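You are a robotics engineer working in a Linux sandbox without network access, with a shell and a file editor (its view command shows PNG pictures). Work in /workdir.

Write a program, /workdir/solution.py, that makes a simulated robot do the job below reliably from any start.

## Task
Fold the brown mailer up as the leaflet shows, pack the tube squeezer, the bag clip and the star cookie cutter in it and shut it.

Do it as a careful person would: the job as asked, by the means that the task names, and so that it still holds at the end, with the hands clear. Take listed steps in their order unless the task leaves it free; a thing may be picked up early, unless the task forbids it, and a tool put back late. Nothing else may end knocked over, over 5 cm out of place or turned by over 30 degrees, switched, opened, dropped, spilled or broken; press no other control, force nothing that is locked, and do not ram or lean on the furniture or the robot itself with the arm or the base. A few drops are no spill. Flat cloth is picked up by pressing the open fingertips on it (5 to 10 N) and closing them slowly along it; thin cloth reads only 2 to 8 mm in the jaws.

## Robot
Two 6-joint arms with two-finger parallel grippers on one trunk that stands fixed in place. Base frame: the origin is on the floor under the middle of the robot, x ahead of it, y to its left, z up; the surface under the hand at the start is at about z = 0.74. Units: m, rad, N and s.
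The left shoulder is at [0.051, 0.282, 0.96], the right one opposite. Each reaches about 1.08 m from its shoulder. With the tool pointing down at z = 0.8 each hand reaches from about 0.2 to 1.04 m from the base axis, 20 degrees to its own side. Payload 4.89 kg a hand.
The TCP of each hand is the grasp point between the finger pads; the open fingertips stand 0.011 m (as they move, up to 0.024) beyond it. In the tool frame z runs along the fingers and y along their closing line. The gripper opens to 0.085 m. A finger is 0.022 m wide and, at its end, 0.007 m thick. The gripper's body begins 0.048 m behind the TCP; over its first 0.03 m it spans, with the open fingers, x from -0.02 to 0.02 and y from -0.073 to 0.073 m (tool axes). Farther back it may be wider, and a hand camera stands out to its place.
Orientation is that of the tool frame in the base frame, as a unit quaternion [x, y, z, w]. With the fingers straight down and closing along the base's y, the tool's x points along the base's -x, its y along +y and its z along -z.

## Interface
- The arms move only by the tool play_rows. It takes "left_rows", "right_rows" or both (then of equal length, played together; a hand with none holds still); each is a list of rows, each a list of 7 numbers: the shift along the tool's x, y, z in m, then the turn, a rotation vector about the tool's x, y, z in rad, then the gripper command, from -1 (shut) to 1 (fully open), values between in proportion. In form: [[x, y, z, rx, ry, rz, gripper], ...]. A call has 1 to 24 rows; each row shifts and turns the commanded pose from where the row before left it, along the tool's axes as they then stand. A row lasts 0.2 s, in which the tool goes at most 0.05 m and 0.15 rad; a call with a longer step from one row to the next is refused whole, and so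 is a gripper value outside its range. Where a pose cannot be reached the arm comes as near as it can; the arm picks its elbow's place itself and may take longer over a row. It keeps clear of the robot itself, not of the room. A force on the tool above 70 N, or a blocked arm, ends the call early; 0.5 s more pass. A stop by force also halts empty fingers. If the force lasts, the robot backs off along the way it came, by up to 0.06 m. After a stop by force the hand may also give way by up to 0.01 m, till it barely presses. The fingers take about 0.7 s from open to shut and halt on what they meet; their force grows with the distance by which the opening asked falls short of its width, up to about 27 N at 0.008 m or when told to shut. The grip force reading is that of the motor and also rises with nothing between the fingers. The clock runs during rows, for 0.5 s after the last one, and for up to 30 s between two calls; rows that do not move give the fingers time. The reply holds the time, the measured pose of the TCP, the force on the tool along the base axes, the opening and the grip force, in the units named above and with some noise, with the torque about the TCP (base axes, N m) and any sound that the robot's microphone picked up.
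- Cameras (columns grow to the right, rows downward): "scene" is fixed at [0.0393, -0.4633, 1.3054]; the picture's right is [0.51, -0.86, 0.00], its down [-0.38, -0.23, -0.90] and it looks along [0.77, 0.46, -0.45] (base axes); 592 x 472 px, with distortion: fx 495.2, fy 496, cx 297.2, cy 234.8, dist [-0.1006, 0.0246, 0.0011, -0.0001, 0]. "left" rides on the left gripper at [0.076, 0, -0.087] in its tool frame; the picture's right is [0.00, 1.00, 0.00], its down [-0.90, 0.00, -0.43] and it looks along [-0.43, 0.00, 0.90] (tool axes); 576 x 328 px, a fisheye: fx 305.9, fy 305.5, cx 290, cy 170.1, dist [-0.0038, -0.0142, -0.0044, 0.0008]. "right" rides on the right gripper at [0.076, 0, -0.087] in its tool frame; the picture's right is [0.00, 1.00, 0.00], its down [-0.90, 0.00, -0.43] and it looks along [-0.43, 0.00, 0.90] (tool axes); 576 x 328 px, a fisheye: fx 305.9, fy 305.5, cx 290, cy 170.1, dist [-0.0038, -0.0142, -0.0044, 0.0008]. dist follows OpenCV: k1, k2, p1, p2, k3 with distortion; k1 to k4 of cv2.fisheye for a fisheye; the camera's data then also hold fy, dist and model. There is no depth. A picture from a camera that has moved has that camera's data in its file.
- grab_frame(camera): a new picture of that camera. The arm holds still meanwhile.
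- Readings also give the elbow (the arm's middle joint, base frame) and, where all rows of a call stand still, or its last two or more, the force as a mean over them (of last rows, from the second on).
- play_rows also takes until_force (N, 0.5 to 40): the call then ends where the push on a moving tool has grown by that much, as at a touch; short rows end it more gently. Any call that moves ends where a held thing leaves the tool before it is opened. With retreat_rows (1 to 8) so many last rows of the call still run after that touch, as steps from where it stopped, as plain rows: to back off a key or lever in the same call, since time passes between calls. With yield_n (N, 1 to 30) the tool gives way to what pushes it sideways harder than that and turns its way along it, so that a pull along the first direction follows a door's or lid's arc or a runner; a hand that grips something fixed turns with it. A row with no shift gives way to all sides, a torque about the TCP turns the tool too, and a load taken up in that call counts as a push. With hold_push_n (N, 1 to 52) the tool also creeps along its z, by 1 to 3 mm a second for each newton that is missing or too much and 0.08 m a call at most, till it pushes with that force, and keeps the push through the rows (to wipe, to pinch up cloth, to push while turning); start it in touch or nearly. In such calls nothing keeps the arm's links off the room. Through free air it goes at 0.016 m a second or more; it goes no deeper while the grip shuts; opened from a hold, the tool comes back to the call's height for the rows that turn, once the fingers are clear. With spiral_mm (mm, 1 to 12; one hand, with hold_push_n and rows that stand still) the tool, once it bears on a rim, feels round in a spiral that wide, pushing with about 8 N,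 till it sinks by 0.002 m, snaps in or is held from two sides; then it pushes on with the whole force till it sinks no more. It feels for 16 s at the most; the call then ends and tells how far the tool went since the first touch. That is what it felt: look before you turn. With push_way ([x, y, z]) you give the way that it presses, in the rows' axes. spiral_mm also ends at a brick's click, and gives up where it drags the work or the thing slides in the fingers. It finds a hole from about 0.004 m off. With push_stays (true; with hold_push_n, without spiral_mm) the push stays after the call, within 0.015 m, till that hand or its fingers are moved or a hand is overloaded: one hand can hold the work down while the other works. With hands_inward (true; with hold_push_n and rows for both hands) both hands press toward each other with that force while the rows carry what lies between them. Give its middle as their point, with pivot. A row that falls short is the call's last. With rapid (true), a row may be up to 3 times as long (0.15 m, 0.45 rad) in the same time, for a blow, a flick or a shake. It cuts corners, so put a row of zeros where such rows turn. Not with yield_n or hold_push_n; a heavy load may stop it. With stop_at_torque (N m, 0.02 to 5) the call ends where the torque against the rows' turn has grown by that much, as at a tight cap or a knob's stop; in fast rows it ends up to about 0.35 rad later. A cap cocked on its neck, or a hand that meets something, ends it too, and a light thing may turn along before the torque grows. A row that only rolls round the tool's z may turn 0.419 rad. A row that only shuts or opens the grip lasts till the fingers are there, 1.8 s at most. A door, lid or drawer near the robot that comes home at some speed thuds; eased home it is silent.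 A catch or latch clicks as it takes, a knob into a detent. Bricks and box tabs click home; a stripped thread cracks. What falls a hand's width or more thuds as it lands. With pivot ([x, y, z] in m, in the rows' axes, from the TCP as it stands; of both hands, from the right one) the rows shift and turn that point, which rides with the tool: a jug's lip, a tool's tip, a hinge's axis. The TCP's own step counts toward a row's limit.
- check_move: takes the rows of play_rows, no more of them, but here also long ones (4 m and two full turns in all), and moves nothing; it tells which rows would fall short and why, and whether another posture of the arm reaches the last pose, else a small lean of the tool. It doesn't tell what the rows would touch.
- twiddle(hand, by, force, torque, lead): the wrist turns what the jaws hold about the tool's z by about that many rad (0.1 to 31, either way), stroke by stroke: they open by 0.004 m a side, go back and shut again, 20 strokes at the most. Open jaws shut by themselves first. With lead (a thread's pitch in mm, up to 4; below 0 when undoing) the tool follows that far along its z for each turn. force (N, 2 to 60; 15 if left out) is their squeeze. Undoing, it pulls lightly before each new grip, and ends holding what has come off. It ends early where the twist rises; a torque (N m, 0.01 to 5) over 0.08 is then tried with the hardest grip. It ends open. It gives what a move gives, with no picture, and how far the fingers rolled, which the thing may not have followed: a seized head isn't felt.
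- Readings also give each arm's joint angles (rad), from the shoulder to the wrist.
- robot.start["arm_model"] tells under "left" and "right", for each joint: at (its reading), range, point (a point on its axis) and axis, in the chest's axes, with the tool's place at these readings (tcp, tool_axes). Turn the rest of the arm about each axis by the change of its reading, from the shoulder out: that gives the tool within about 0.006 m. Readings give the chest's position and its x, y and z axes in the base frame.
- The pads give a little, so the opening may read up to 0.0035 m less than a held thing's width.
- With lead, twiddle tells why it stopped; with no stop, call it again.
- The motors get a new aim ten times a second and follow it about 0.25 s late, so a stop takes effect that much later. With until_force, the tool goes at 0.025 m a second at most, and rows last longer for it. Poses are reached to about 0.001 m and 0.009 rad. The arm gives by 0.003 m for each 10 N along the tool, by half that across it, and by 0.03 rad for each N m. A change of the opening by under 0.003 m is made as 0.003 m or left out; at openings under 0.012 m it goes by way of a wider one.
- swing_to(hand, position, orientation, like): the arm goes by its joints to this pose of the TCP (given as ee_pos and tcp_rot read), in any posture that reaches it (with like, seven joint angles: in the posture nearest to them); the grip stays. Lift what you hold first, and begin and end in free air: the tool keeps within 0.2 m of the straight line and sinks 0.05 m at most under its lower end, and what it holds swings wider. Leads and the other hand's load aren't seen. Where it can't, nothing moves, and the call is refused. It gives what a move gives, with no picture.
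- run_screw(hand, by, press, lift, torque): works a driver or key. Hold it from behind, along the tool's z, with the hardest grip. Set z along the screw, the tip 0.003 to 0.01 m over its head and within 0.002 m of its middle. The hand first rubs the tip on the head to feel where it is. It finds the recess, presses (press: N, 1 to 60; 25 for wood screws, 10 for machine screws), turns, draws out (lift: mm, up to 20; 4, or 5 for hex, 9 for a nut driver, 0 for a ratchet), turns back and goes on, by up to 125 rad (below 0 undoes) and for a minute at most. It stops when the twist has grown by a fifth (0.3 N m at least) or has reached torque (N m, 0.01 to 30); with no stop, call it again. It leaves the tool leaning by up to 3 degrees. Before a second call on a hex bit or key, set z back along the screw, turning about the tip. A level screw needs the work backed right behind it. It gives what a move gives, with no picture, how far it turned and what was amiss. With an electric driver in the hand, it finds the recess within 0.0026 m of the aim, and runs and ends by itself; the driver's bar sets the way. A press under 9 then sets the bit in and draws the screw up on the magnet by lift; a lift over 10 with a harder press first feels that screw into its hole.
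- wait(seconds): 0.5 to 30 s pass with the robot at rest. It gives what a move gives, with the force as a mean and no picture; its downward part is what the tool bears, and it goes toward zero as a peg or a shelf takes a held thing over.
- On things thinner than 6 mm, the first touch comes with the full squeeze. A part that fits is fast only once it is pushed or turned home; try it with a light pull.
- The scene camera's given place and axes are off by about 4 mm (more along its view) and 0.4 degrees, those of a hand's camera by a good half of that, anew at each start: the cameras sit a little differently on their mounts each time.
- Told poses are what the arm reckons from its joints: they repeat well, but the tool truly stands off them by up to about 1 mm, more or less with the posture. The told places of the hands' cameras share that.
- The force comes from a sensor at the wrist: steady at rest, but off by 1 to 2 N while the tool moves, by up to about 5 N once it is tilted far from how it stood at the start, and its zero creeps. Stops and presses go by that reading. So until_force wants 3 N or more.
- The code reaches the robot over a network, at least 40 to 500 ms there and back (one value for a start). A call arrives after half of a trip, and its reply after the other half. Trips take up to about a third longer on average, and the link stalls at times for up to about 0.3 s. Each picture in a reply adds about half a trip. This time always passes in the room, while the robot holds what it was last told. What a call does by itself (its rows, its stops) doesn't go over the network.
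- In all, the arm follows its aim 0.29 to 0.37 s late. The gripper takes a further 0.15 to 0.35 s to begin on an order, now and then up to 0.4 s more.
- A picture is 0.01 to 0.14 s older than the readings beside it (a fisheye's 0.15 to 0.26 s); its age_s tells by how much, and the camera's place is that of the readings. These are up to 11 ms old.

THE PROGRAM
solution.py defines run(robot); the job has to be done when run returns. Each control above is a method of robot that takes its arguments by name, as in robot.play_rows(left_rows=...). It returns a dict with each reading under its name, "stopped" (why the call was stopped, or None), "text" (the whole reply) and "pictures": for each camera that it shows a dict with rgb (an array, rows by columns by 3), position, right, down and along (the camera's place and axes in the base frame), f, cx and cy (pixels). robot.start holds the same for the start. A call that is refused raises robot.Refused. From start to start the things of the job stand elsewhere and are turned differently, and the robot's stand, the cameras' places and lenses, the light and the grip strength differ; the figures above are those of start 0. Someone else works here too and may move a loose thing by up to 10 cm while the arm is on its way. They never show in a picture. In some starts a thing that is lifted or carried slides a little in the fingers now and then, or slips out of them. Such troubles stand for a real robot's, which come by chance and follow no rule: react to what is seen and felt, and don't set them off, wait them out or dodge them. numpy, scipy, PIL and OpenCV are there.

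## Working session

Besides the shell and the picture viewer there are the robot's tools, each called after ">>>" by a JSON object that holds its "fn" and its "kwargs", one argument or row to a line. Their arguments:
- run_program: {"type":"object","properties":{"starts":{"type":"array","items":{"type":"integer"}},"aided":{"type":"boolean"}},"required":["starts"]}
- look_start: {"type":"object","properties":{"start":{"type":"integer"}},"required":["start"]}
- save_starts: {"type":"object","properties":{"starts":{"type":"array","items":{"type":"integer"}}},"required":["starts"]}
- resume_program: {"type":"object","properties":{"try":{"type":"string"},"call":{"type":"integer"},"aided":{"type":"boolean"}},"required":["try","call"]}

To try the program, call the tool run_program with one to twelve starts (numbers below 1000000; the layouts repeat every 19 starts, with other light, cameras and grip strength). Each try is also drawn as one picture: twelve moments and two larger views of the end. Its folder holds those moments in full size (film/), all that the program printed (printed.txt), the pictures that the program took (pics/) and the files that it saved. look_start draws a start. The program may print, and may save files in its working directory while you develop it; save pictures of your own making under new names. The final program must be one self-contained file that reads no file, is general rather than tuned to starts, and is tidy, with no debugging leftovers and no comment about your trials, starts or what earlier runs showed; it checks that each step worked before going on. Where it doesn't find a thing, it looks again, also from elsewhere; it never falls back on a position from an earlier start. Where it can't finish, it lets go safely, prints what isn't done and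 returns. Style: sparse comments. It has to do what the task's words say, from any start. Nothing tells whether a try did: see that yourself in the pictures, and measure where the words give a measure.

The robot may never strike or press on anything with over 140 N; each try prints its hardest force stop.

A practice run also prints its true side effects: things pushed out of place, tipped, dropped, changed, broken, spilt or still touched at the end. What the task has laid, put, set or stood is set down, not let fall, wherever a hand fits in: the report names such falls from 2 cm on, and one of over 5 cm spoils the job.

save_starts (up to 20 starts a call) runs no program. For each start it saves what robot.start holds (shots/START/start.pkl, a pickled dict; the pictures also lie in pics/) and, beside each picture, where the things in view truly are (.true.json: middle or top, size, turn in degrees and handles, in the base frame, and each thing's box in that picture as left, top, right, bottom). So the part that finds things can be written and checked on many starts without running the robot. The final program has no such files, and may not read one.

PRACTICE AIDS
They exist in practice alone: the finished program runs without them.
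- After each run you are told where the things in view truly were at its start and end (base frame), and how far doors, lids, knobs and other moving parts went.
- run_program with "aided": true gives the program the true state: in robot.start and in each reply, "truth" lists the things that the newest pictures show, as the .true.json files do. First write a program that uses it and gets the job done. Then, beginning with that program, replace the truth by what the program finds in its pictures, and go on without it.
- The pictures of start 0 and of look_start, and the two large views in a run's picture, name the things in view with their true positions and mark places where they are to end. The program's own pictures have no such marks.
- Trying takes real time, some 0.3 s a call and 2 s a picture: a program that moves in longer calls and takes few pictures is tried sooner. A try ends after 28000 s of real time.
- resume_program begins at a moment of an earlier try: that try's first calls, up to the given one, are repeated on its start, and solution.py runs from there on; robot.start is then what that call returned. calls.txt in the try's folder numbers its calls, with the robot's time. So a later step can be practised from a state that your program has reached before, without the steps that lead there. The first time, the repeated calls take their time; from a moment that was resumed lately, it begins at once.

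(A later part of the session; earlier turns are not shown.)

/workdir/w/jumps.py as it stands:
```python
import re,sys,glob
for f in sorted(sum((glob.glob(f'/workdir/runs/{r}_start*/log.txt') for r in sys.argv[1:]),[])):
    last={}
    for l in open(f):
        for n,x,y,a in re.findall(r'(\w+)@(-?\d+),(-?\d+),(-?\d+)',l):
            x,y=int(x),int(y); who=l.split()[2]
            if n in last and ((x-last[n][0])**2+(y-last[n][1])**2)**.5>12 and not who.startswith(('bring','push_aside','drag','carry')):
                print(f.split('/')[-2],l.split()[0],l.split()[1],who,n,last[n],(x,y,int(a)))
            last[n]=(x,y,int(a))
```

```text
truly, at the start (base frame, m): brown mailer middle [0.754, 0.107, 0.741], turned -109.0 degrees; tube squeezer middle [0.659, -0.201, 0.748], turned 51.0 degrees; brown mailer inside top [0.757, 0.106, 0.743], turned -109.0 degrees; bag clip middle [0.699, 0.361, 0.748], turned 95.0 degrees; star cookie cutter middle [0.581, 0.178, 0.748], turned 116.0 degrees; brown mailer left front ear middle [0.714, 0.24, 0.741], turned to -0.0 degrees (shut 90.0, open 0.0); brown mailer left inner wall middle [0.817, 0.29, 0.741], turned to -0.0 degrees (shut 90.0, open 0.0); brown mailer left wall top middle [0.806, 0.258, 0.741], turned to -0.0 degrees (shut 90.0, open 0.0); brown mailer left outer wall middle [0.795, 0.225, 0.741], turned to -0.0 degrees (shut 90.0, open 0.0); brown mailer right inner wall middle [0.69, -0.076, 0.741], turned to -0.0 degrees (shut 90.0, open 0.0); brown mailer right wall top middle [0.701, -0.044, 0.741], turned to -0.0 degrees (shut 90.0, open 0.0); brown mailer front wall middle [0.676, 0.134, 0.741], turned to 0.0 degrees (shut 90.0, open 0.0); brown mailer right front ear middle [0.64, 0.028, 0.741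], turned to -0.0 degrees (shut 90.0, open 0.0); brown mailer right outer wall middle [0.713, -0.011, 0.741], turned to -0.0 degrees (shut 90.0, open 0.0); brown mailer left back ear middle [0.868, 0.187, 0.741], turned to 0.0 degrees (shut 90.0, open 0.0); brown mailer right back ear middle [0.794, -0.026, 0.741], turned to 0.0 degrees (shut 90.0, open 0.0)
truly, at the end (base frame, m): brown mailer left wall top middle [0.616, 0.213, 0.805], turned to 87.4 degrees (shut 90.0, open 0.0); brown mailer right wall top middle [0.612, 0.032, 0.804], turned to 93.3 degrees (shut 90.0, open 0.0); brown mailer left lid wing middle [0.617, 0.201, 0.78], turned to 99.5 degrees (shut 90.0, open 0.0); brown mailer right lid wing middle [0.614, 0.044, 0.779], turned to 99.5 degrees (shut 90.0, open 0.0); brown mailer left outer wall middle [0.616, 0.216, 0.773], turned to 89.6 degrees (shut 90.0, open 0.0); brown mailer left inner wall middle [0.616, 0.209, 0.774], turned to 92.0 degrees (shut 90.0, open 0.0); brown mailer right outer wall middle [0.612, 0.029, 0.773], turned to 89.6 degrees (shut 90.0, open 0.0); brown mailer right inner wall middle [0.612, 0.036, 0.773], turned to 86.1 degrees (shut 90.0, open 0.0); brown mailer lid middle [0.614, 0.123, 0.802], turned to 91.5 degrees (shut 90.0, open 0.0); brown mailer back wall middle [0.665, 0.122, 0.773], turned to 91.1 degrees (shut 90.0, open 0.0); brown mailer front wall middle [0.562, 0.124, 0.773], turned to 89.3 degrees (shut 90.0, open 0.0)
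truly, parts that move: brown mailer left front ear turns from 90 (shut) to 0 (open) degrees: -0 at the start, -22.7 to 151.8 on the way, 89.4 at the end; brown mailer left inner wall turns from 90 (shut) to 0 (open) degrees: -0 at the start, -0 to 121.2 on the way, 92 at the end; brown mailer left wall top turns from 90 (shut) to 0 (open) degrees: -0 at the start, -0 to 88.9 on the way, 87.4 at the end; brown mailer left outer wall turns from 90 (shut) to 0 (open) degrees: -0 at the start, -0.1 to 90.4 on the way, 89.6 at the end; brown mailer right inner wall turns from 90 (shut) to 0 (open) degrees: -0 at the start, -0 to 120.2 on the way, 86.1 at the end; brown mailer right wall top turns from 90 (shut) to 0 (open) degrees: -0 at the start, -0.2 to 94.5 on the way, 93.3 at the end; brown mailer front wall turns from 90 (shut) to 0 (open) degrees: 0 at the start, 0 to 144.6 on the way, 89.3 at the end; brown mailer right front ear turns from 90 (shut) to 0 (open) degrees: -0 at the start, -22.7 to 152.3 on the way, 89.4 at the end
end 442 1093.7

start 23: the program ran to its end; ended at 979 s after 467 calls; force stops 0; side effects: none; picture: runs/043_start23/film.png
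truly, at the start (base frame, m): brown mailer middle [0.616, -0.037, 0.741], turned -101.0 degrees; tube squeezer middle [0.724, -0.266, 0.748], turned 28.0 degrees; brown mailer inside top [0.62, -0.038, 0.743], turned -101.0 degrees; bag clip middle [0.76, 0.167, 0.748], turned 44.0 degrees; star cookie cutter middle [0.602, 0.307, 0.748], turned 109.0 degrees; brown mailer right inner wall middle [0.58, -0.228, 0.741], turned to -0.0 degrees (shut 90.0, open 0.0); brown mailer right wall top middle [0.586, -0.194, 0.741], turned to -0.0 degrees (shut 90.0, open 0.0); brown mailer right outer wall middle [0.593, -0.16, 0.741], turned to -0.0 degrees (shut 90.0, open 0.0); brown mailer right back ear middle [0.675, -0.163, 0.741], turned to 0.0 degrees (shut 90.0, open 0.0); brown mailer right front ear middle [0.515, -0.133, 0.741], turned to -0.0 degrees (shut 90.0, open 0.0); brown mailer right lid wing middle [0.758, -0.172, 0.741], turned to 0.0 degrees (shut 90.0, open 0.0); brown mailer back wall middle [0.698, -0.053, 0.741], turned to -0.0 degrees (shut 90.0, open 0.0); brown mailer front wall middle [0.535, -0.022, 0.741], turned to 0.0 degrees (shut 90.0, open 0.0); brown mailer lid middle [0.778, -0.069, 0.741], turned to -0.0 degrees (shut 90.0, open 0.0); brown mailer left front ear middle [0.558, 0.088, 0.741], turned to -0.0 degrees (shut 90.0, open 0.0); brown mailer left inner wall middle [0.653, 0.153, 0.741], turned to -0.0 degrees (shut 90.0, open 0.0)
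truly, at the end (base frame, m): brown mailer left wall top middle [0.567, 0.213, 0.805], turned to 83.6 degrees (shut 90.0, open 0.0); brown mailer right wall top middle [0.568, 0.033, 0.804], turned to 93.7 degrees (shut 90.0, open 0.0); brown mailer left lid wing middle [0.569, 0.202, 0.779], turned to 99.1 degrees (shut 90.0, open 0.0); brown mailer right lid wing middle [0.57, 0.045, 0.779], turned to 99.4 degrees (shut 90.0, open 0.0); brown mailer left outer wall middle [0.567, 0.217, 0.773], turned to 89.6 degrees (shut 90.0, open 0.0); brown mailer left inner wall middle [0.567, 0.21, 0.775], turned to 95.7 degrees (shut 90.0, open 0.0); brown mailer right outer wall middle [0.568, 0.03, 0.773], turned to 89.6 degrees (shut 90.0, open 0.0); brown mailer right inner wall middle [0.568, 0.037, 0.773], turned to 85.7 degrees (shut 90.0, open 0.0); brown mailer lid middle [0.568, 0.123, 0.802], turned to 91.5 degrees (shut 90.0, open 0.0); brown mailer back wall middle [0.619, 0.124, 0.773], turned to 91.1 degrees (shut 90.0, open 0.0); brown mailer front wall middle [0.516, 0.123, 0.773], turned to 89.2 degrees (shut 90.0, open 0.0); leaflet middle [0.985, -0.178, 0.873], turned -104.0 degrees
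truly, parts that move: brown mailer right inner wall turns from 90 (shut) to 0 (open) degrees: -0 at the start, -0 to 109.2 on the way, 85.7 at the end; brown mailer right wall top turns from 90 (shut) to 0 (open) degrees: -0 at the start, -0.3 to 98.9 on the way, 93.7 at the end; brown mailer right outer wall turns from 90 (shut) to 0 (open) degrees: -0 at the start, -0 to 90.4 on the way, 89.6 at the end; brown mailer right back ear turns from 90 (shut) to 0 (open) degrees: 0 at the start, -26.3 to 149.8 on the way, 90 at the end; brown mailer right front ear turns from 90 (shut) to 0 (open) degrees: -0 at the start, -23 to 153 on the way, 90 at the end; brown mailer right lid wing turns from 90 (shut) to 0 (open) degrees: 0 at the start, 0 to 168.9 on the way, 99.4 at the end; brown mailer back wall turns from 90 (shut) to 0 (open) degrees: -0 at the start, -0 to 145.9 on the way, 91.1 at the end; brown mailer front wall turns from 90 (shut) to 0 (open) degrees: 0 at the start, 0 to 144.8 on the way, 89.2 at the end
end 467 978.3

start 28: the program ran to its end; ended at 1074 s after 477 calls; force stops 1, the hardest at 70 N; side effects: none; picture: runs/043_start28/film.png
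truly, at the start (base frame, m): brown mailer middle [0.701, 0.119, 0.741], turned 143.0 degrees; tube squeezer middle [0.616, -0.274, 0.748], turned 8.0 degrees; brown mailer inside top [0.699, 0.116, 0.743], turned 143.0 degrees; bag clip middle [0.861, 0.299, 0.748], turned -26.0 degrees; star cookie cutter middle [0.541, 0.358, 0.748], turned -160.0 degrees; brown mailer tuck flap middle [0.554, -0.073, 0.741], turned to -0.0 degrees (shut 90.0, open 0.0); brown mailer lid middle [0.601, -0.012, 0.741], turned to -0.0 degrees (shut 90.0, open 0.0); brown mailer left lid wing middle [0.685, -0.075, 0.741], turned to 0.0 degrees (shut 90.0, open 0.0); brown mailer right lid wing middle [0.518, 0.052, 0.741], turned to 0.0 degrees (shut 90.0, open 0.0); brown mailer right inner wall middle [0.547, 0.237, 0.741], turned to -0.0 degrees (shut 90.0, open 0.0); brown mailer right front ear middle [0.661, 0.252, 0.741], turned to -0.0 degrees (shut 90.0, open 0.0); brown mailer right wall top middle [0.574, 0.216, 0.741], turned to -0.0 degrees (shut 90.0, open 0.0); brown mailer back wall middle [0.651, 0.053, 0.741], turned to -0.0 degrees (shut 90.0, open 0.0); brown mailer right outer wall middle [0.601, 0.195, 0.741], turned to -0.0 degrees (shut 90.0, open 0.0); brown mailer left back ear middle [0.741, -0.014, 0.741], turned to 0.0 degrees (shut 90.0, open 0.0); brown mailer right back ear middle [0.562, 0.123, 0.741], turned to 0.0 degrees (shut 90.0, open 0.0)
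truly, at the end (base frame, m): brown mailer left wall top middle [0.513, 0.21, 0.805], turned to 86.1 degrees (shut 90.0, open 0.0); brown mailer right wall top middle [0.511, 0.029, 0.804], turned to 91.2 degrees (shut 90.0, open 0.0); brown mailer left lid wing middle [0.514, 0.197, 0.78], turned to 99.5 degrees (shut 90.0, open 0.0); brown mailer right lid wing middle [0.512, 0.041, 0.779], turned to 99.0 degrees (shut 90.0, open 0.0); brown mailer left outer wall middle [0.513, 0.213, 0.773], turned to 89.6 degrees (shut 90.0, open 0.0); brown mailer left inner wall middle [0.513, 0.206, 0.774], turned to 93.2 degrees (shut 90.0, open 0.0); brown mailer right outer wall middle [0.511, 0.026, 0.773], turned to 89.6 degrees (shut 90.0, open 0.0); brown mailer right inner wall middle [0.511, 0.033, 0.774], turned to 88.2 degrees (shut 90.0, open 0.0); brown mailer lid middle [0.512, 0.119, 0.802], turned to 91.5 degrees (shut 90.0, open 0.0); brown mailer back wall middle [0.563, 0.119, 0.773], turned to 91.1 degrees (shut 90.0, open 0.0); brown mailer front wall middle [0.46, 0.12, 0.773], turned to 89.2 degrees (shut 90.0, open 0.0)
truly, parts that move: brown mailer tuck flap turns from 90 (shut) to 0 (open) degrees: -0 at the start, -0 to 112.6 on the way, 88.1 at the end; brown mailer lid turns from 90 (shut) to 0 (open) degrees: -0 at the start, -74.9 to 91.5 on the way, 91.5 at the end; brown mailer left lid wing turns from 90 (shut) to 0 (open) degrees: 0 at the start, 0 to 168.7 on the way, 99.5 at the end; brown mailer right lid wing turns from 90 (shut) to 0 (open) degrees: 0 at the start, -0.1 to 168 on the way, 99 at the end; brown mailer right inner wall turns from 90 (shut) to 0 (open) degrees: -0 at the start, -0 to 121.1 on the way, 88.2 at the end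; brown mailer right front ear turns from 90 (shut) to 0 (open) degrees: -0 at the start, -23 to 151.2 on the way, 89.4 at the end; brown mailer right wall top turns from 90 (shut) to 0 (open) degrees: -0 at the start, -0.3 to 91.4 on the way, 91.2 at the end; brown mailer back wall turns from 90 (shut) to 0 (open) degrees: -0 at the start, -0 to 146.2 on the way, 91.1 at the end
end 477 1072.7

start 29: the program ran to its end; ended at 944 s after 432 calls; force stops 0; side effects: none; picture: runs/043_start29/film.png
truly, at the start (base frame, m): brown mailer middle [0.528, 0.024, 0.741], turned -97.0 degrees; tube squeezer middle [0.598, -0.262, 0.748], turned -103.0 degrees; brown mailer inside top [0.532, 0.023, 0.743], turned -97.0 degrees; bag clip middle [0.601, 0.336, 0.748], turned -73.0 degrees; star cookie cutter middle [0.688, 0.19, 0.748], turned -95.0 degrees; brown mailer right inner wall middle [0.504, -0.168, 0.741], turned to -0.0 degrees (shut 90.0, open 0.0); brown mailer right wall top middle [0.508, -0.135, 0.741], turned to -0.0 degrees (shut 90.0, open 0.0); brown mailer right back ear middle [0.595, -0.098, 0.741], turned to 0.0 degrees (shut 90.0, open 0.0); brown mailer right outer wall middle [0.512, -0.1, 0.741], turned to -0.0 degrees (shut 90.0, open 0.0); brown mailer right lid wing middle [0.678, -0.101, 0.742], turned to 0.0 degrees (shut 90.0, open 0.0); brown mailer right front ear middle [0.433, -0.077, 0.741], turned to 0.0 degrees (shut 90.0, open 0.0); brown mailer left inner wall middle [0.552, 0.216, 0.741], turned to -0.0 degrees (shut 90.0, open 0.0); brown mailer back wall middle [0.61, 0.013, 0.741], turned to -0.0 degrees (shut 90.0, open 0.0); brown mailer left wall top middle [0.548, 0.182, 0.741], turned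 to -0.0 degrees (shut 90.0, open 0.0); brown mailer lid middle [0.691, 0.003, 0.741], turned to -0.0 degrees (shut 90.0, open 0.0); brown mailer left outer wall middle [0.544, 0.148, 0.741], turned to -0.0 degrees (shut 90.0, open 0.0)
truly, at the end (base frame, m): brown mailer middle [0.515, 0.127, 0.741], turned -91.0 degrees; brown mailer left wall top middle [0.517, 0.217, 0.805], turned to 83.5 degrees (shut 90.0, open 0.0); brown mailer right wall top middle [0.512, 0.036, 0.805], turned to 86.5 degrees (shut 90.0, open 0.0); brown mailer left lid wing middle [0.518, 0.205, 0.779], turned to 99.0 degrees (shut 90.0, open 0.0); brown mailer right lid wing middle [0.514, 0.048, 0.779], turned to 99.0 degrees (shut 90.0, open 0.0); brown mailer left outer wall middle [0.517, 0.22, 0.773], turned to 89.6 degrees (shut 90.0, open 0.0); brown mailer left inner wall middle [0.517, 0.213, 0.775], turned to 95.8 degrees (shut 90.0, open 0.0); brown mailer right outer wall middle [0.512, 0.033, 0.773], turned to 89.6 degrees (shut 90.0, open 0.0); brown mailer right inner wall middle [0.512, 0.04, 0.774], turned to 92.8 degrees (shut 90.0, open 0.0); brown mailer lid middle [0.515, 0.127, 0.802], turned to 91.5 degrees (shut 90.0, open 0.0); brown mailer back wall middle [0.565, 0.125, 0.773], turned to 91.1 degrees (shut 90.0, open 0.0); brown mailer tuck flap middle [0.466, 0.128, 0.772], turned to 88.1 degrees (shut 90.0, open 0.0); brown mailer front wall middle [0.463, 0.128, 0.773], turned to 89.2 degrees (shut 90.0, open 0.0); leaflet middle [0.895, -0.254, 0.873], turned -87.0 degrees
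truly, parts that move: brown mailer right inner wall turns from 90 (shut) to 0 (open) degrees: -0 at the start, -0 to 121.2 on the way, 92.8 at the end; brown mailer right wall top turns from 90 (shut) to 0 (open) degrees: -0 at the start, -0.3 to 86.7 on the way, 86.5 at the end; brown mailer right back ear turns from 90 (shut) to 0 (open) degrees: 0 at the start, -27.9 to 151.8 on the way, 90.3 at the end; brown mailer right outer wall turns from 90 (shut) to 0 (open) degrees: -0 at the start, -0.1 to 90.4 on the way, 89.6 at the end; brown mailer right lid wing turns from 90 (shut) to 0 (open) degrees: 0 at the start, 0 to 168.5 on the way, 99 at the end; brown mailer right front ear turns from 90 (shut) to 0 (open) degrees: 0 at the start, -24.5 to 152.4 on the way, 89.4 at the end; brown mailer left inner wall turns from 90 (shut) to 0 (open) degrees: -0 at the start, -0 to 120.3 on the way, 95.8 at the end; brown mailer back wall turns from 90 (shut) to 0 (open) degrees: -0 at the start, -0 to 147.1 on the way, 91.1 at the end
end 432 943.2

start 30: the program ran to its end; ended at 1027 s after 441 calls; force stops 0; side effects: none; picture: runs/043_start30/film.png
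truly, at the start (base frame, m): brown mailer middle [0.731, -0.002, 0.741], turned -70.0 degrees; tube squeezer middle [0.733, -0.471, 0.748], turned -116.0 degrees; brown mailer inside top [0.735, -0.001, 0.743], turned -70.0 degrees; bag clip middle [0.812, 0.244, 0.748], turned -11.0 degrees; star cookie cutter middle [0.672, 0.323, 0.748], turned -69.0 degrees; brown mailer left inner wall middle [0.666, 0.18, 0.741], turned to -0.0 degrees (shut 90.0, open 0.0); brown mailer left wall top middle [0.677, 0.148, 0.741], turned to -0.0 degrees (shut 90.0, open 0.0); brown mailer right front ear middle [0.692, -0.135, 0.741], turned to -0.0 degrees (shut 90.0, open 0.0); brown mailer left outer wall middle [0.689, 0.116, 0.741], turned to -0.0 degrees (shut 90.0, open 0.0); brown mailer left front ear middle [0.616, 0.076, 0.741], turned to -0.0 degrees (shut 90.0, open 0.0); brown mailer right inner wall middle [0.796, -0.184, 0.741], turned to -0.0 degrees (shut 90.0, open 0.0); brown mailer right wall top middle [0.785, -0.153, 0.741], turned to -0.0 degrees (shut 90.0, open 0.0); brown mailer right outer wall middle [0.773, -0.12, 0.741], turned to -0.0 degrees (shut 90.0, open 0.0); brown mailer left back ear middle [0.77, 0.131, 0.741], turned to 0.0 degrees (shut 90.0, open 0.0); brown mailer front wall middle [0.653, -0.03, 0.741], turned to 0.0 degrees (shut 90.0, open 0.0); brown mailer right back ear middle [0.846, -0.08, 0.741], turned to 0.0 degrees (shut 90.0, open 0.0)
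truly, at the end (base frame, m): brown mailer left wall top middle [0.665, 0.211, 0.805], turned to 84.2 degrees (shut 90.0, open 0.0); brown mailer right wall top middle [0.661, 0.031, 0.804], turned to 93.8 degrees (shut 90.0, open 0.0); brown mailer right lid wing middle [0.663, 0.043, 0.779], turned to 99.4 degrees (shut 90.0, open 0.0); brown mailer left lid wing middle [0.666, 0.199, 0.78], turned to 99.5 degrees (shut 90.0, open 0.0); brown mailer left outer wall middle [0.665, 0.214, 0.773], turned to 89.6 degrees (shut 90.0, open 0.0); brown mailer right outer wall middle [0.661, 0.027, 0.773], turned to 89.6 degrees (shut 90.0, open 0.0); brown mailer left inner wall middle [0.665, 0.207, 0.775], turned to 95.2 degrees (shut 90.0, open 0.0); brown mailer right inner wall middle [0.661, 0.034, 0.773], turned to 85.5 degrees (shut 90.0, open 0.0); brown mailer lid middle [0.663, 0.121, 0.802], turned to 91.5 degrees (shut 90.0, open 0.0); brown mailer back wall middle [0.714, 0.12, 0.773], turned to 91.1 degrees (shut 90.0, open 0.0); brown mailer front wall middle [0.611, 0.122, 0.773], turned to 89.3 degrees (shut 90.0, open 0.0)
truly, parts that move: brown mailer left inner wall turns from 90 (shut) to 0 (open) degrees: -0 at the start, -0 to 121.5 on the way, 95.2 at the end; brown mailer left wall top turns from 90 (shut) to 0 (open) degrees: -0 at the start, -0 to 85 on the way, 84.2 at the end; brown mailer right front ear turns from 90 (shut) to 0 (open) degrees: -0 at the start, -22.2 to 151.5 on the way, 89.4 at the end; brown mailer left outer wall turns from 90 (shut) to 0 (open) degrees: -0 at the start, -0 to 90.4 on the way, 89.6 at the end; brown mailer left front ear turns from 90 (shut) to 0 (open) degrees: -0 at the start, -22.2 to 152.6 on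 the way, 89.4 at the end; brown mailer right inner wall turns from 90 (shut) to 0 (open) degrees: -0 at the start, -0 to 119.6 on the way, 85.5 at the end; brown mailer right wall top turns from 90 (shut) to 0 (open) degrees: -0 at the start, -0 to 94.2 on the way, 93.8 at the end; brown mailer right outer wall turns from 90 (shut) to 0 (open) degrees: -0 at the start, -0 to 90.4 on the way, 89.6 at the end
end 441 1025.1

start 32: the program ran to its end; ended at 1069 s after 459 calls; force stops 0; side effects: none; picture: runs/043_start32/film.png
truly, at the start (base frame, m): brown mailer middle [0.702, -0.001, 0.741], turned -162.0 degrees; tube squeezer middle [0.602, -0.3, 0.748], turned -56.0 degrees; brown mailer inside top [0.704, -0.004, 0.743], turned -162.0 degrees; bag clip middle [0.795, 0.231, 0.748], turned -60.0 degrees; star cookie cutter middle [0.684, 0.215, 0.748], turned 73.0 degrees; brown mailer tuck flap middle [0.778, -0.231, 0.741], turned to -0.0 degrees (shut 90.0, open 0.0); brown mailer right lid wing middle [0.654, -0.19, 0.741], turned to 0.0 degrees (shut 90.0, open 0.0); brown mailer lid middle [0.754, -0.157, 0.741], turned to -0.0 degrees (shut 90.0, open 0.0); brown mailer front wall middle [0.676, 0.078, 0.741], turned to 0.0 degrees (shut 90.0, open 0.0); brown mailer left front ear middle [0.784, 0.112, 0.741], turned to -0.0 degrees (shut 90.0, open 0.0); brown mailer right front ear middle [0.57, 0.042, 0.741], turned to -0.0 degrees (shut 90.0, open 0.0); leaflet middle [1.041, -0.386, 0.873], turned -86.0 degrees; brown mailer right back ear middle [0.621, -0.113, 0.741], turned to 0.0 degrees (shut 90.0, open 0.0); brown mailer left lid wing middle [0.854, -0.124, 0.741], turned to 0.0 degrees (shut 90.0,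 open 0.0); brown mailer back wall middle [0.728, -0.08, 0.741], turned to -0.0 degrees (shut 90.0, open 0.0); brown mailer left outer wall middle [0.821, 0.039, 0.741], turned to -0.0 degrees (shut 90.0, open 0.0)
truly, at the end (base frame, m): brown mailer middle [0.614, 0.121, 0.741], turned -91.0 degrees; brown mailer left wall top middle [0.616, 0.211, 0.805], turned to 84.2 degrees (shut 90.0, open 0.0); brown mailer right wall top middle [0.612, 0.031, 0.804], turned to 93.6 degrees (shut 90.0, open 0.0); brown mailer left lid wing middle [0.617, 0.199, 0.78], turned to 99.4 degrees (shut 90.0, open 0.0); brown mailer right lid wing middle [0.614, 0.043, 0.779], turned to 99.0 degrees (shut 90.0, open 0.0); brown mailer left outer wall middle [0.616, 0.215, 0.773], turned to 89.6 degrees (shut 90.0, open 0.0); brown mailer left inner wall middle [0.616, 0.208, 0.775], turned to 95.1 degrees (shut 90.0, open 0.0); brown mailer right outer wall middle [0.612, 0.028, 0.773], turned to 89.6 degrees (shut 90.0, open 0.0); brown mailer right inner wall middle [0.613, 0.035, 0.773], turned to 85.8 degrees (shut 90.0, open 0.0); brown mailer lid middle [0.614, 0.121, 0.802], turned to 91.5 degrees (shut 90.0, open 0.0); brown mailer back wall middle [0.665, 0.12, 0.773], turned to 91.1 degrees (shut 90.0, open 0.0); brown mailer tuck flap middle [0.565, 0.122, 0.772], turned to 88.1 degrees (shut 90.0, open 0.0); brown mailer front wall middle [0.562, 0.122, 0.773], turned to 89.3 degrees (shut 90.0, open 0.0)
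truly, parts that move: brown mailer tuck flap turns from 90 (shut) to 0 (open) degrees: -0 at the start, -0 to 114.3 on the way, 88.1 at the end; brown mailer right lid wing turns from 90 (shut) to 0 (open) degrees: 0 at the start, -0.1 to 168 on the way, 99 at the end; brown mailer lid turns from 90 (shut) to 0 (open) degrees: -0 at the start, -76.1 to 91.5 on the way, 91.5 at the end; brown mailer front wall turns from 90 (shut) to 0 (open) degrees: 0 at the start, 0 to 145 on the way, 89.3 at the end; brown mailer left front ear turns from 90 (shut) to 0 (open) degrees: -0 at the start, -23.7 to 153.2 on the way, 89.4 at the end; brown mailer right front ear turns from 90 (shut) to 0 (open) degrees: -0 at the start, -23.7 to 152.3 on the way, 89.4 at the end; brown mailer right back ear turns from 90 (shut) to 0 (open) degrees: 0 at the start, -27.9 to 150.6 on the way, 90 at the end; brown mailer left lid wing turns from 90 (shut) to 0 (open) degrees: 0 at the start, -0.1 to 168.4 on the way, 99.4 at the end
end 459 1067.7

start 35: the program ran to its end; ended at 949 s after 439 calls; force stops 0; side effects: none; picture: runs/043_start35/film.png
truly, at the start (base frame, m): brown mailer middle [0.652, 0.1, 0.741], turned -69.0 degrees; tube squeezer middle [0.598, -0.244, 0.748], turned 96.0 degrees; brown mailer inside top [0.655, 0.101, 0.743], turned -69.0 degrees; bag clip middle [0.532, 0.409, 0.748], turned 154.0 degrees; star cookie cutter middle [0.636, 0.385, 0.748], turned 50.0 degrees; brown mailer right front ear middle [0.615, -0.034, 0.741], turned to -0.0 degrees (shut 90.0, open 0.0); brown mailer right wall top middle [0.708, -0.05, 0.741], turned to -0.0 degrees (shut 90.0, open 0.0); brown mailer right outer wall middle [0.696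, -0.017, 0.741], turned to -0.0 degrees (shut 90.0, open 0.0); brown mailer right inner wall middle [0.72, -0.082, 0.741], turned to -0.0 degrees (shut 90.0, open 0.0); brown mailer front wall middle [0.574, 0.07, 0.741], turned to 0.0 degrees (shut 90.0, open 0.0); brown mailer left inner wall middle [0.583, 0.281, 0.741], turned to -0.0 degrees (shut 90.0, open 0.0); brown mailer left wall top middle [0.595, 0.249, 0.741], turned to -0.0 degrees (shut 90.0, open 0.0); brown mailer right back ear middle [0.768, 0.023, 0.741], turned to 0.0 degrees (shut 90.0, open 0.0); brown mailer left back ear middle [0.688, 0.234, 0.741], turned to 0.0 degrees (shut 90.0, open 0.0); brown mailer left outer wall middle [0.608, 0.217, 0.741], turned to -0.0 degrees (shut 90.0, open 0.0); brown mailer left front ear middle [0.536, 0.176, 0.741], turned to -0.0 degrees (shut 90.0, open 0.0)
truly, at the end (base frame, m): brown mailer right wall top middle [0.571, 0.029, 0.804], turned to 92.5 degrees (shut 90.0, open 0.0); brown mailer left wall top middle [0.567, 0.21, 0.805], turned to 83.5 degrees (shut 90.0, open 0.0); brown mailer right lid wing middle [0.572, 0.041, 0.779], turned to 99.2 degrees (shut 90.0, open 0.0); brown mailer left lid wing middle [0.569, 0.198, 0.78], turned to 99.4 degrees (shut 90.0, open 0.0); brown mailer right outer wall middle [0.571, 0.026, 0.773], turned to 89.6 degrees (shut 90.0, open 0.0); brown mailer right inner wall middle [0.571, 0.033, 0.774], turned to 86.8 degrees (shut 90.0, open 0.0); brown mailer left outer wall middle [0.567, 0.213, 0.773], turned to 89.6 degrees (shut 90.0, open 0.0); brown mailer left inner wall middle [0.567, 0.206, 0.775], turned to 95.8 degrees (shut 90.0, open 0.0); brown mailer lid middle [0.569, 0.119, 0.802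], turned to 91.5 degrees (shut 90.0, open 0.0); brown mailer back wall middle [0.62, 0.121, 0.773], turned to 91.1 degrees (shut 90.0, open 0.0); brown mailer front wall middle [0.517, 0.118, 0.773], turned to 89.3 degrees (shut 90.0, open 0.0)
truly, parts that move: brown mailer right front ear turns from 90 (shut) to 0 (open) degrees: -0 at the start, -22.7 to 156.1 on the way, 89.4 at the end; brown mailer right wall top turns from 90 (shut) to 0 (open) degrees: -0 at the start, -0 to 92.8 on the way, 92.5 at the end; brown mailer right outer wall turns from 90 (shut) to 0 (open) degrees: -0 at the start, -0.1 to 90.4 on the way, 89.6 at the end; brown mailer right inner wall turns from 90 (shut) to 0 (open) degrees: -0 at the start, -0 to 121.1 on the way, 86.8 at the end; brown mailer front wall turns from 90 (shut) to 0 (open) degrees: 0 at the start, 0 to 144.6 on the way, 89.3 at the end; brown mailer left inner wall turns from 90 (shut) to 0 (open) degrees: -0 at the start, -0 to 118.6 on the way, 95.8 at the end; brown mailer left wall top turns from 90 (shut) to 0 (open) degrees: -0 at the start, -0 to 84.5 on the way, 83.5 at the end; brown mailer right back ear turns from 90 (shut) to 0 (open) degrees: 0 at the start, -26.5 to 150.1 on the way, 90 at the end
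end 439 948.4

start 36: the program ran to its end; ended at 1000 s after 439 calls; force stops 0; side effects: none; picture: runs/043_start36/film.png
truly, at the start (base frame, m): brown mailer middle [0.657, 0.11, 0.741], turned -62.0 degrees; tube squeezer middle [0.621, -0.108, 0.748], turned 29.0 degrees; brown mailer inside top [0.661, 0.112, 0.743], turned -62.0 degrees; bag clip middle [0.657, 0.408, 0.748], turned -126.0 degrees; star cookie cutter middle [0.509, 0.404, 0.748], turned 161.0 degrees; brown mailer right front ear middle [0.639, -0.027, 0.741], turned to -0.0 degrees (shut 90.0, open 0.0); brown mailer front wall middle [0.584, 0.071, 0.741], turned to 0.0 degrees (shut 90.0, open 0.0); brown mailer left inner wall middle [0.565, 0.281, 0.741], turned to -0.0 degrees (shut 90.0, open 0.0); brown mailer right outer wall middle [0.717, 0.0, 0.741], turned to -0.0 degrees (shut 90.0, open 0.0); brown mailer left wall top middle [0.581, 0.251, 0.741], turned to -0.0 degrees (shut 90.0, open 0.0); brown mailer right wall top middle [0.733, -0.03, 0.741], turned to -0.0 degrees (shut 90.0, open 0.0); brown mailer right inner wall middle [0.749, -0.06, 0.741], turned to -0.0 degrees (shut 90.0, open 0.0); brown mailer left outer wall middle [0.598, 0.22, 0.741], turned to -0.0 degrees (shut 90.0, open 0.0); brown mailer left front ear middle [0.532, 0.171, 0.741], turned to -0.0 degrees (shut 90.0, open 0.0); brown mailer left back ear middle [0.676, 0.248, 0.741], turned to 0.0 degrees (shut 90.0, open 0.0); brown mailer right back ear middle [0.782, 0.05, 0.741], turned to 0.0 degrees (shut 90.0, open 0.0)
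truly, at the end (base frame, m): brown mailer middle [0.517, 0.123, 0.741], turned -92.0 degrees; brown mailer left wall top middle [0.52, 0.213, 0.805], turned to 84.4 degrees (shut 90.0, open 0.0); brown mailer right wall top middle [0.515, 0.032, 0.804], turned to 93.3 degrees (shut 90.0, open 0.0); brown mailer left lid wing middle [0.521, 0.201, 0.78], turned to 99.6 degrees (shut 90.0, open 0.0); brown mailer right lid wing middle [0.517, 0.044, 0.779], turned to 99.1 degrees (shut 90.0, open 0.0); brown mailer left outer wall middle [0.52, 0.216, 0.773], turned to 89.6 degrees (shut 90.0, open 0.0); brown mailer left inner wall middle [0.52, 0.209, 0.775], turned to 94.9 degrees (shut 90.0, open 0.0); brown mailer right outer wall middle [0.515, 0.029, 0.773], turned to 89.6 degrees (shut 90.0, open 0.0); brown mailer right inner wall middle [0.515, 0.036, 0.773], turned to 86.0 degrees (shut 90.0, open 0.0); brown mailer lid middle [0.518, 0.123, 0.802], turned to 91.5 degrees (shut 90.0, open 0.0); brown mailer back wall middle [0.568, 0.121, 0.773], turned to 91.1 degrees (shut 90.0, open 0.0); brown mailer front wall middle [0.466, 0.124, 0.773], turned to 89.3 degrees (shut 90.0, open 0.0)
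truly, parts that move: brown mailer right front ear turns from 90 (shut) to 0 (open) degrees: -0 at the start, -23 to 149.6 on the way, 89.4 at the end; brown mailer front wall turns from 90 (shut) to 0 (open) degrees: 0 at the start, 0 to 144.7 on the way, 89.3 at the end; brown mailer left inner wall turns from 90 (shut) to 0 (open) degrees: -0 at the start, -0 to 120.3 on the way, 94.9 at the end; brown mailer right outer wall turns from 90 (shut) to 0 (open) degrees: -0 at the start, -0 to 90.4 on the way, 89.6 at the end; brown mailer left wall top turns from 90 (shut) to 0 (open) degrees: -0 at the start, -0 to 85.1 on the way, 84.4 at the end; brown mailer right wall top turns from 90 (shut) to 0 (open) degrees: -0 at the start, -0 to 94.6 on the way, 93.3 at the end; brown mailer right inner wall turns from 90 (shut) to 0 (open) degrees: -0 at the start, -0 to 121.4 on the way, 86 at the end; brown mailer left outer wall turns from 90 (shut) to 0 (open) degrees: -0 at the start, -0.1 to 90.4 on the way, 89.6 at the end
end 439 998.8

start 37: the program ran to its end; ended at 924 s after 442 calls; force stops 0; side effects: none; picture: runs/043_start37/film.png
truly, at the start (base frame, m): brown mailer middle [0.735, 0.143, 0.741], turned 49.0 degrees; tube squeezer middle [0.71, -0.164, 0.748], turned 0.0 degrees; brown mailer inside top [0.732, 0.145, 0.743], turned 49.0 degrees; bag clip middle [0.721, 0.436, 0.748], turned -168.0 degrees; star cookie cutter middle [0.764, 0.368, 0.748], turned 7.0 degrees; brown mailer left inner wall middle [0.609, -0.004, 0.741], turned to -0.0 degrees (shut 90.0, open 0.0); brown mailer left wall top middle [0.631, 0.021, 0.741], turned to -0.0 degrees (shut 90.0, open 0.0); brown mailer left outer wall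 middle [0.653, 0.048, 0.741], turned to -0.0 degrees (shut 90.0, open 0.0); brown mailer left back ear middle [0.6, 0.11, 0.741], turned to 0.0 degrees (shut 90.0, open 0.0); brown mailer left front ear middle [0.723, 0.004, 0.741], turned to -0.0 degrees (shut 90.0, open 0.0); brown mailer tuck flap middle [0.551, 0.3, 0.741], turned to -0.0 degrees (shut 90.0, open 0.0); brown mailer left lid wing middle [0.542, 0.17, 0.741], turned to 0.0 degrees (shut 90.0, open 0.0); brown mailer lid middle [0.61, 0.25, 0.741], turned to -0.0 degrees (shut 90.0, open 0.0); brown mailer right lid wing middle [0.679, 0.329, 0.741], turned to 0.0 degrees (shut 90.0, open 0.0); brown mailer back wall middle [0.672, 0.197, 0.741], turned to -0.0 degrees (shut 90.0, open 0.0); brown mailer front wall middle [0.798, 0.089, 0.741], turned to 0.0 degrees (shut 90.0, open 0.0)
truly, at the end (base frame, m): brown mailer left wall top middle [0.615, 0.212, 0.805], turned to 84.9 degrees (shut 90.0, open 0.0); brown mailer right wall top middle [0.613, 0.032, 0.804], turned to 92.9 degrees (shut 90.0, open 0.0); brown mailer left lid wing middle [0.617, 0.2, 0.779], turned to 99.4 degrees (shut 90.0, open 0.0); brown mailer right lid wing middle [0.615, 0.044, 0.779], turned to 98.9 degrees (shut 90.0, open 0.0); brown mailer left outer wall middle [0.615, 0.216, 0.773], turned to 89.6 degrees (shut 90.0, open 0.0); brown mailer left inner wall middle [0.615, 0.209, 0.774], turned to 94.4 degrees (shut 90.0, open 0.0); brown mailer right outer wall middle [0.613, 0.029, 0.773], turned to 89.6 degrees (shut 90.0, open 0.0); brown mailer right inner wall middle [0.614, 0.036, 0.774], turned to 86.5 degrees (shut 90.0, open 0.0); brown mailer lid middle [0.615, 0.122, 0.802], turned to 91.5 degrees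 (shut 90.0, open 0.0); brown mailer back wall middle [0.665, 0.122, 0.773], turned to 91.1 degrees (shut 90.0, open 0.0); brown mailer front wall middle [0.563, 0.123, 0.773], turned to 89.3 degrees (shut 90.0, open 0.0); leaflet middle [1.038, -0.161, 0.873], turned -102.0 degrees
truly, parts that move: brown mailer left inner wall turns from 90 (shut) to 0 (open) degrees: -0 at the start, -0 to 121.2 on the way, 94.4 at the end; brown mailer left wall top turns from 90 (shut) to 0 (open) degrees: -0 at the start, -0 to 85.9 on the way, 84.9 at the end; brown mailer left outer wall turns from 90 (shut) to 0 (open) degrees: -0 at the start, -0.1 to 90.4 on the way, 89.6 at the end; brown mailer left back ear turns from 90 (shut) to 0 (open) degrees: 0 at the start, -27.6 to 150.6 on the way, 89.5 at the end; brown mailer left front ear turns from 90 (shut) to 0 (open) degrees: -0 at the start, -21.3 to 152 on the way, 89.4 at the end; brown mailer tuck flap turns from 90 (shut) to 0 (open) degrees: -0 at the start, -0 to 115.4 on the way, 88.1 at the end; brown mailer left lid wing turns from 90 (shut) to 0 (open) degrees: 0 at the start, 0 to 168.9 on the way, 99.4 at the end; brown mailer lid turns from 90 (shut) to 0 (open) degrees: -0 at the start, -74.7 to 91.5 on the way, 91.5 at the end
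end 442 923.2
```

```bash
cd /workdir; grep -B6 -A6 "NOTE.*70" runs/043_start28/log.txt | grep -v "miss" | cut -c1-260 | head -40; cat runs/043_start*/log.txt | grep "NOTE" | sed 's/^ *NOTE [0-9]* //; s/[0-9][0-9.]*/N/g' | cut -c1-210 | sort | uniq -c | sort -rn | head; python3 w/jumps.py 043; grep -c BAD runs/043_start*/log.txt | grep -v ":0"
```

```text
SPOT 50 v014 star cookie cutter ok at[602.9 524. ]37 err[-0.3  2.7]-0.2
52 102s travel:708<watch l[674.4 221.8 260.1] F[0 0 0] w85 r[673.  -57.9 259.3] F[0 0 0] w85
56 109s travel:708<drag l[547.3 232.8  12.3] F[1 0 0] w0 r[741.1 -11.9  11.5] F[-1  1  0] w0
57 111s drag:969<lay_across l[548.4 233.4   2.4] F[-3  1 13] w0 r[740.7 -12.2   2.5] F[0 0 9] w0
  NOTE 59 ['stopped in row 10 (left hand): the force on the tool passed its limit at 70 N (the readings are from after the stop); the commanded pose is now the measured one']
59 119s drag:970<lay_across l[506.1 335.2   2.5] F[-1 -1  5] w0 r[581.1  33.7   2.7] F[-1  0  1] w0 mailer@608,152,123
60 122s drag:971<lay_across l[640.2 322.   39.1] F[0 0 0] w0 r[500.5  45.6  39.6] F[0 0 0] w0
61 128s travel:708<watch l[555.6 285.9 259.5] F[0 0 0] w85 r[557.3   6.4 258.9] F[0 0 0] w85
65 132s travel:708<watch l[569.2 264.8 260.2] F[0 0 0] w85 r[568.8 -14.6 260.3] F[0 0 0] w85
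     34 ["stopped in row N (left hand): the force on the tool changed by as much as was asked; the commanded pose now lies on the row's line, as far along as the tool got"]
     24 ['heard: click']
     14 ["stopped in row N (right hand): the force on the tool changed by as much as was asked; the commanded pose now lies on the row's line, as far along as the tool got"]
     11 ['stopped in row N (left hand): the held thing left the tool; the commanded pose is now the measured one']
      8 ['stopped in row N (right hand): the held thing left the tool; the commanded pose is now the measured one']
      1 ['stopped in row N (left hand): the force on the tool passed its limit at N N (the readings are from after the stop); the commanded pose is now the measured one']
043_start21 378 824s grasp:873<put_in cutter (555, 525, -145) (475, 487, -137)
043_start28 390 883s grasp:873<put_in clip (482, 520, 0) (534, 558, -1)
runs/043_start28/log.txt:1
```

View /workdir/runs/043_start28/film.png

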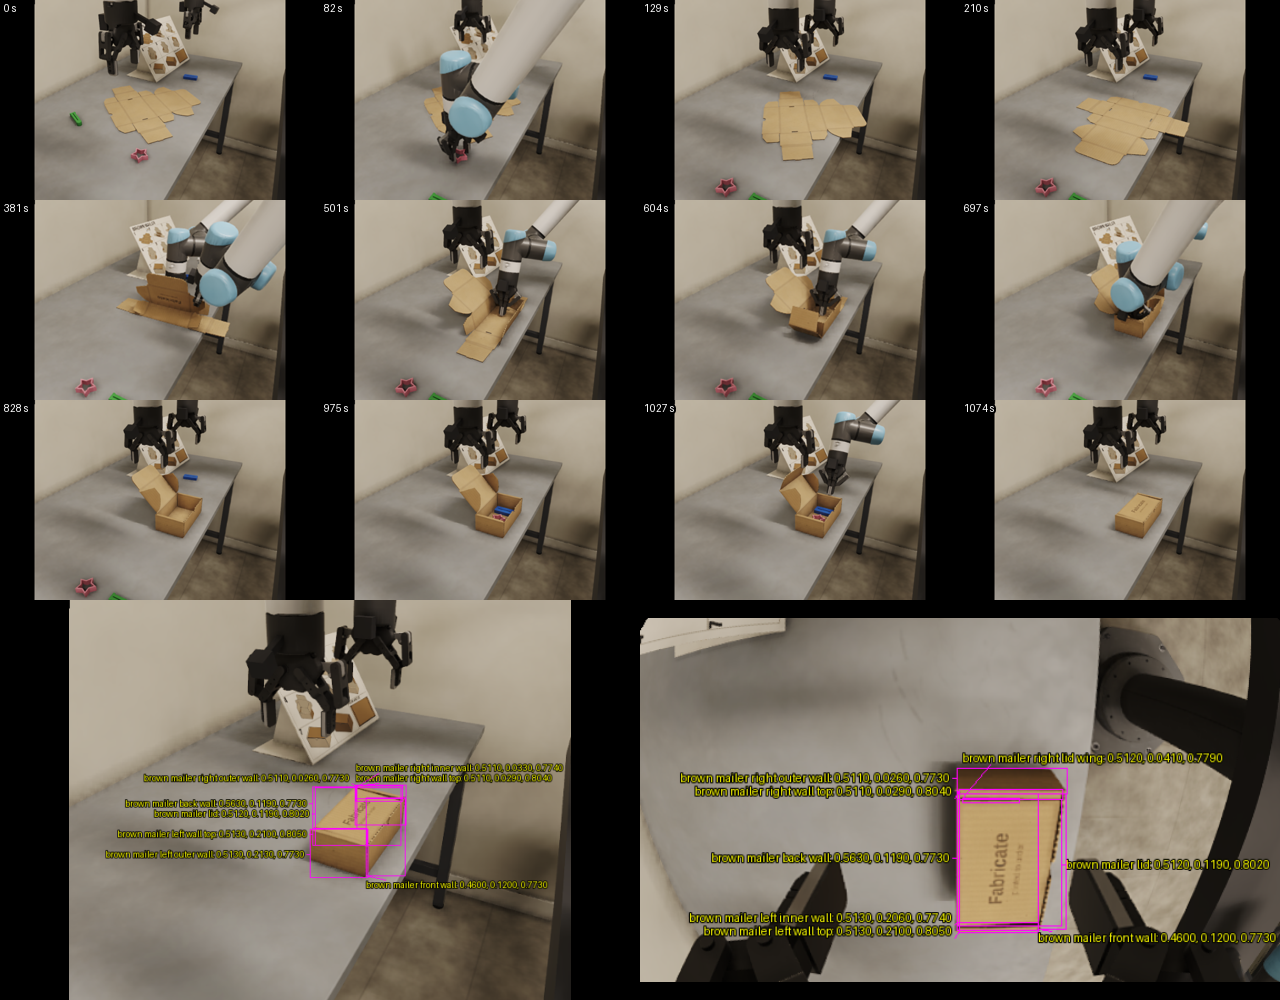

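```bash
cd /workdir; grep -B2 -A1 "passed its limit" runs/03[4-9]_start*/log.txt runs/04*_start*/log.txt | grep -v miss | cut -c1-220; sed -n '57,60p' runs/043_start28/calls.txt | cut -c1-600; grep -B3 -A8 BAD runs/043_start28/log.txt | cut -c1-170
```

```text
runs/035_start1/log.txt-35 62s travel:704<drag l[516.3 119.8  12.5] F[0 0 0] w0 r[ 629.5 -195.1   12. ] F[1 0 0] w0
runs/035_start1/log.txt-36 64s drag:960<lay_across l[515.  120.3   2.8] F[-3  1 13] w0 r[ 629.  -196.     2.6] F[-2 -1 11] w0
runs/035_start1/log.txt:  NOTE 37 ['stops so far: 1, the hardest at 70 N', 'stopped in row 21 (left hand): the force on the tool passed its limit at 70 N (the readings are from after the stop); the commanded pose is now 
runs/035_start1/log.txt-37 68s drag:961<lay_across l[499.7 336.4  -0.2] F[1 0 1] w0 r[588.6  13.7   3. ] F[0 0 1] w0 mailer@594,59,33
--
runs/035_start9/log.txt-35 61s travel:704<drag l[551.5 233.4  12. ] F[0 1 0] w0 r[741.7 -10.9  11.8] F[1 0 0] w0
runs/035_start9/log.txt-36 63s drag:960<lay_across l[551.5 233.3   2.5] F[-2 -1 14] w0 r[741.6 -10.8   3.6] F[-1 -1 11] w0
runs/035_start9/log.txt:  NOTE 37 ['stops so far: 1, the hardest at 70 N', 'stopped in row 14 (left hand): the force on the tool passed its limit at 70 N (the readings are from after the stop); the commanded pose is now 
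runs/035_start9/log.txt-37 66s drag:961<lay_across l[449.3 306.8   2.9] F[-1  1  3] w0 r[620.7  49.5   4. ] F[ 0 -1  2] w0 mailer@610,166,138
--
runs/035_start9/log.txt-  NOTE 48 ['stops so far: 1, the hardest at 70 N']
runs/035_start9/log.txt-48 86s drag:960<lay_across l[470.1 293.4   2.6] F[-4  3 14] w0 r[640.1  32.4   3.3] F[-1 -2 12] w0
runs/035_start9/log.txt:  NOTE 49 ['stops so far: 2, the hardest at 70 N', 'stopped in row 6 (left hand): the force on the tool passed its limit at 70 N (the readings are from after the stop); the commanded pose is now t
runs/035_start9/log.txt-49 88s drag:961<lay_across l[458.5 313.1   2.7] F[0 0 1] w0 r[616.3  45.    3.9] F[1 0 0] w0 mailer@595,175,135
--
runs/035_start9/log.txt-  NOTE 60 ['stops so far: 2, the hardest at 70 N']
runs/035_start9/log.txt-60 108s drag:960<lay_across l[463.  309.4   2.3] F[-3  0 17] w0 r[730.3  40.    3.7] F[-3 -3 12] w0
runs/035_start9/log.txt:  NOTE 61 ['stops so far: 3, the hardest at 70 N', 'stopped in row 8 (left hand): the force on the tool passed its limit at 70 N (the readings are from after the stop); the commanded pose is now t
runs/035_start9/log.txt-61 110s drag:961<lay_across l[505.4 332.7   3. ] F[0 1 2] w0 r[694.2   5.7   4.2] F[1 0 0] w0 mailer@597,169,123
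--
runs/036_start9/log.txt-  NOTE 53 ['stops so far: 1, the hardest at 70 N']
runs/036_start9/log.txt-4 [470.3 318.8   2.6] [-5.8 -1.8 16.4] [-1.   1.3 -0.2] 0.0 [-0.08, 0.32, 0.0, 2.38, 2.69, 1.57, 0.36] [ 4.9 -0.1 10.6] [-0.0123, 0.0, 0.0, 0.0, 0.0, 0.063, -1.0] [192.3  -6.    2.6]
runs/036_start9/log.txt:  NOTE 54 ['stops so far: 2, the hardest at 70 N', 'stopped in row 1 (left hand): the force on the tool passed its limit at 70 N (the readings are from after the stop); the commanded pose is now t
runs/036_start9/log.txt-5 [479.6 323.3   3. ] [0.3 1.2 1.8] [-1.1 -0.4  0. ] 0.0 [-0.09, 0.33, 0.0, 2.36, 2.69, 1.57, 0.3] [-0.1  0.   1.6] [-0.0123, 0.0008, -0.0, 0.0, 0.0, 0.063, -1.0] [189.7 -10.8   3. ]
--
runs/043_start28/log.txt-56 109s travel:708<drag l[547.3 232.8  12.3] F[1 0 0] w0 r[741.1 -11.9  11.5] F[-1  1  0] w0
runs/043_start28/log.txt-57 111s drag:969<lay_across l[548.4 233.4   2.4] F[-3  1 13] w0 r[740.7 -12.2   2.5] F[0 0 9] w0
runs/043_start28/log.txt:  NOTE 59 ['stopped in row 10 (left hand): the force on the tool passed its limit at 70 N (the readings are from after the stop); the commanded pose is now the measured one']
runs/043_start28/log.txt-59 119s drag:970<lay_across l[506.1 335.2   2.5] F[-1 -1  5] w0 r[581.1  33.7   2.7] F[-1  0  1] w0 mailer@608,152,123
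57 110.9 s play_rows
58 116.6 s play_rows
59 119.2 s play_rows
60 122.3 s play_rows
59 119s drag:970<lay_across l[506.1 335.2   2.5] F[-1 -1  5] w0 r[581.1  33.7   2.7] F[-1  0  1] w0 mailer@608,152,123
60 122s drag:971<lay_across l[640.2 322.   39.1] F[0 0 0] w0 r[500.5  45.6  39.6] F[0 0 0] w0
61 128s travel:708<watch l[555.6 285.9 259.5] F[0 0 0] w85 r[557.3   6.4 258.9] F[0 0 0] w85
LOOK 63 v016 BAD miss[0.414, 0.366] cpu0.3 at[601.  136.5]78.0 err[-8.4 13.8]-45.0
LOOK 64 v017 ok any miss[0.021, 0.018] cpu0.3 at[607.7 150.3]122.9 err[-0.4  0.7]-0.1
65 132s travel:708<watch l[569.2 264.8 260.2] F[0 0 0] w85 r[568.8 -14.6 260.3] F[0 0 0] w85
LOOK 67 v018 ok miss[0.019, 0.018] cpu0.1 at[607.7 150.6]122.9 err[-0.2  0.5]-0.1
69 138s travel:708<drag l[504.8 310.   11.9] F[0 0 0] w0 r[711.2  -9.5  12.2] F[0 1 0] w0
70 140s drag:969<lay_across l[504.6 309.9   2.4] F[-1 -2 13] w0 r[711.   -8.3   2.4] F[-3 -1 12] w0
72 151s drag:970<lay_across l[696.  283.5   2.4] F[-4  3 14] w0 r[495.8 -37.6   2.4] F[ 5  0 13] w0 mailer@602,126,68
73 152s drag:971<lay_across l[695.4 282.6  40.3] F[0 0 0] w0 r[493.4 -37.8  39.6] F[-1  0  0] w0
74 158s travel:708<watch l[554.9 285.9 259.5] F[0 0 0] w85 r[555.8   6.3 259.2] F[-1  0  0] w85
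```

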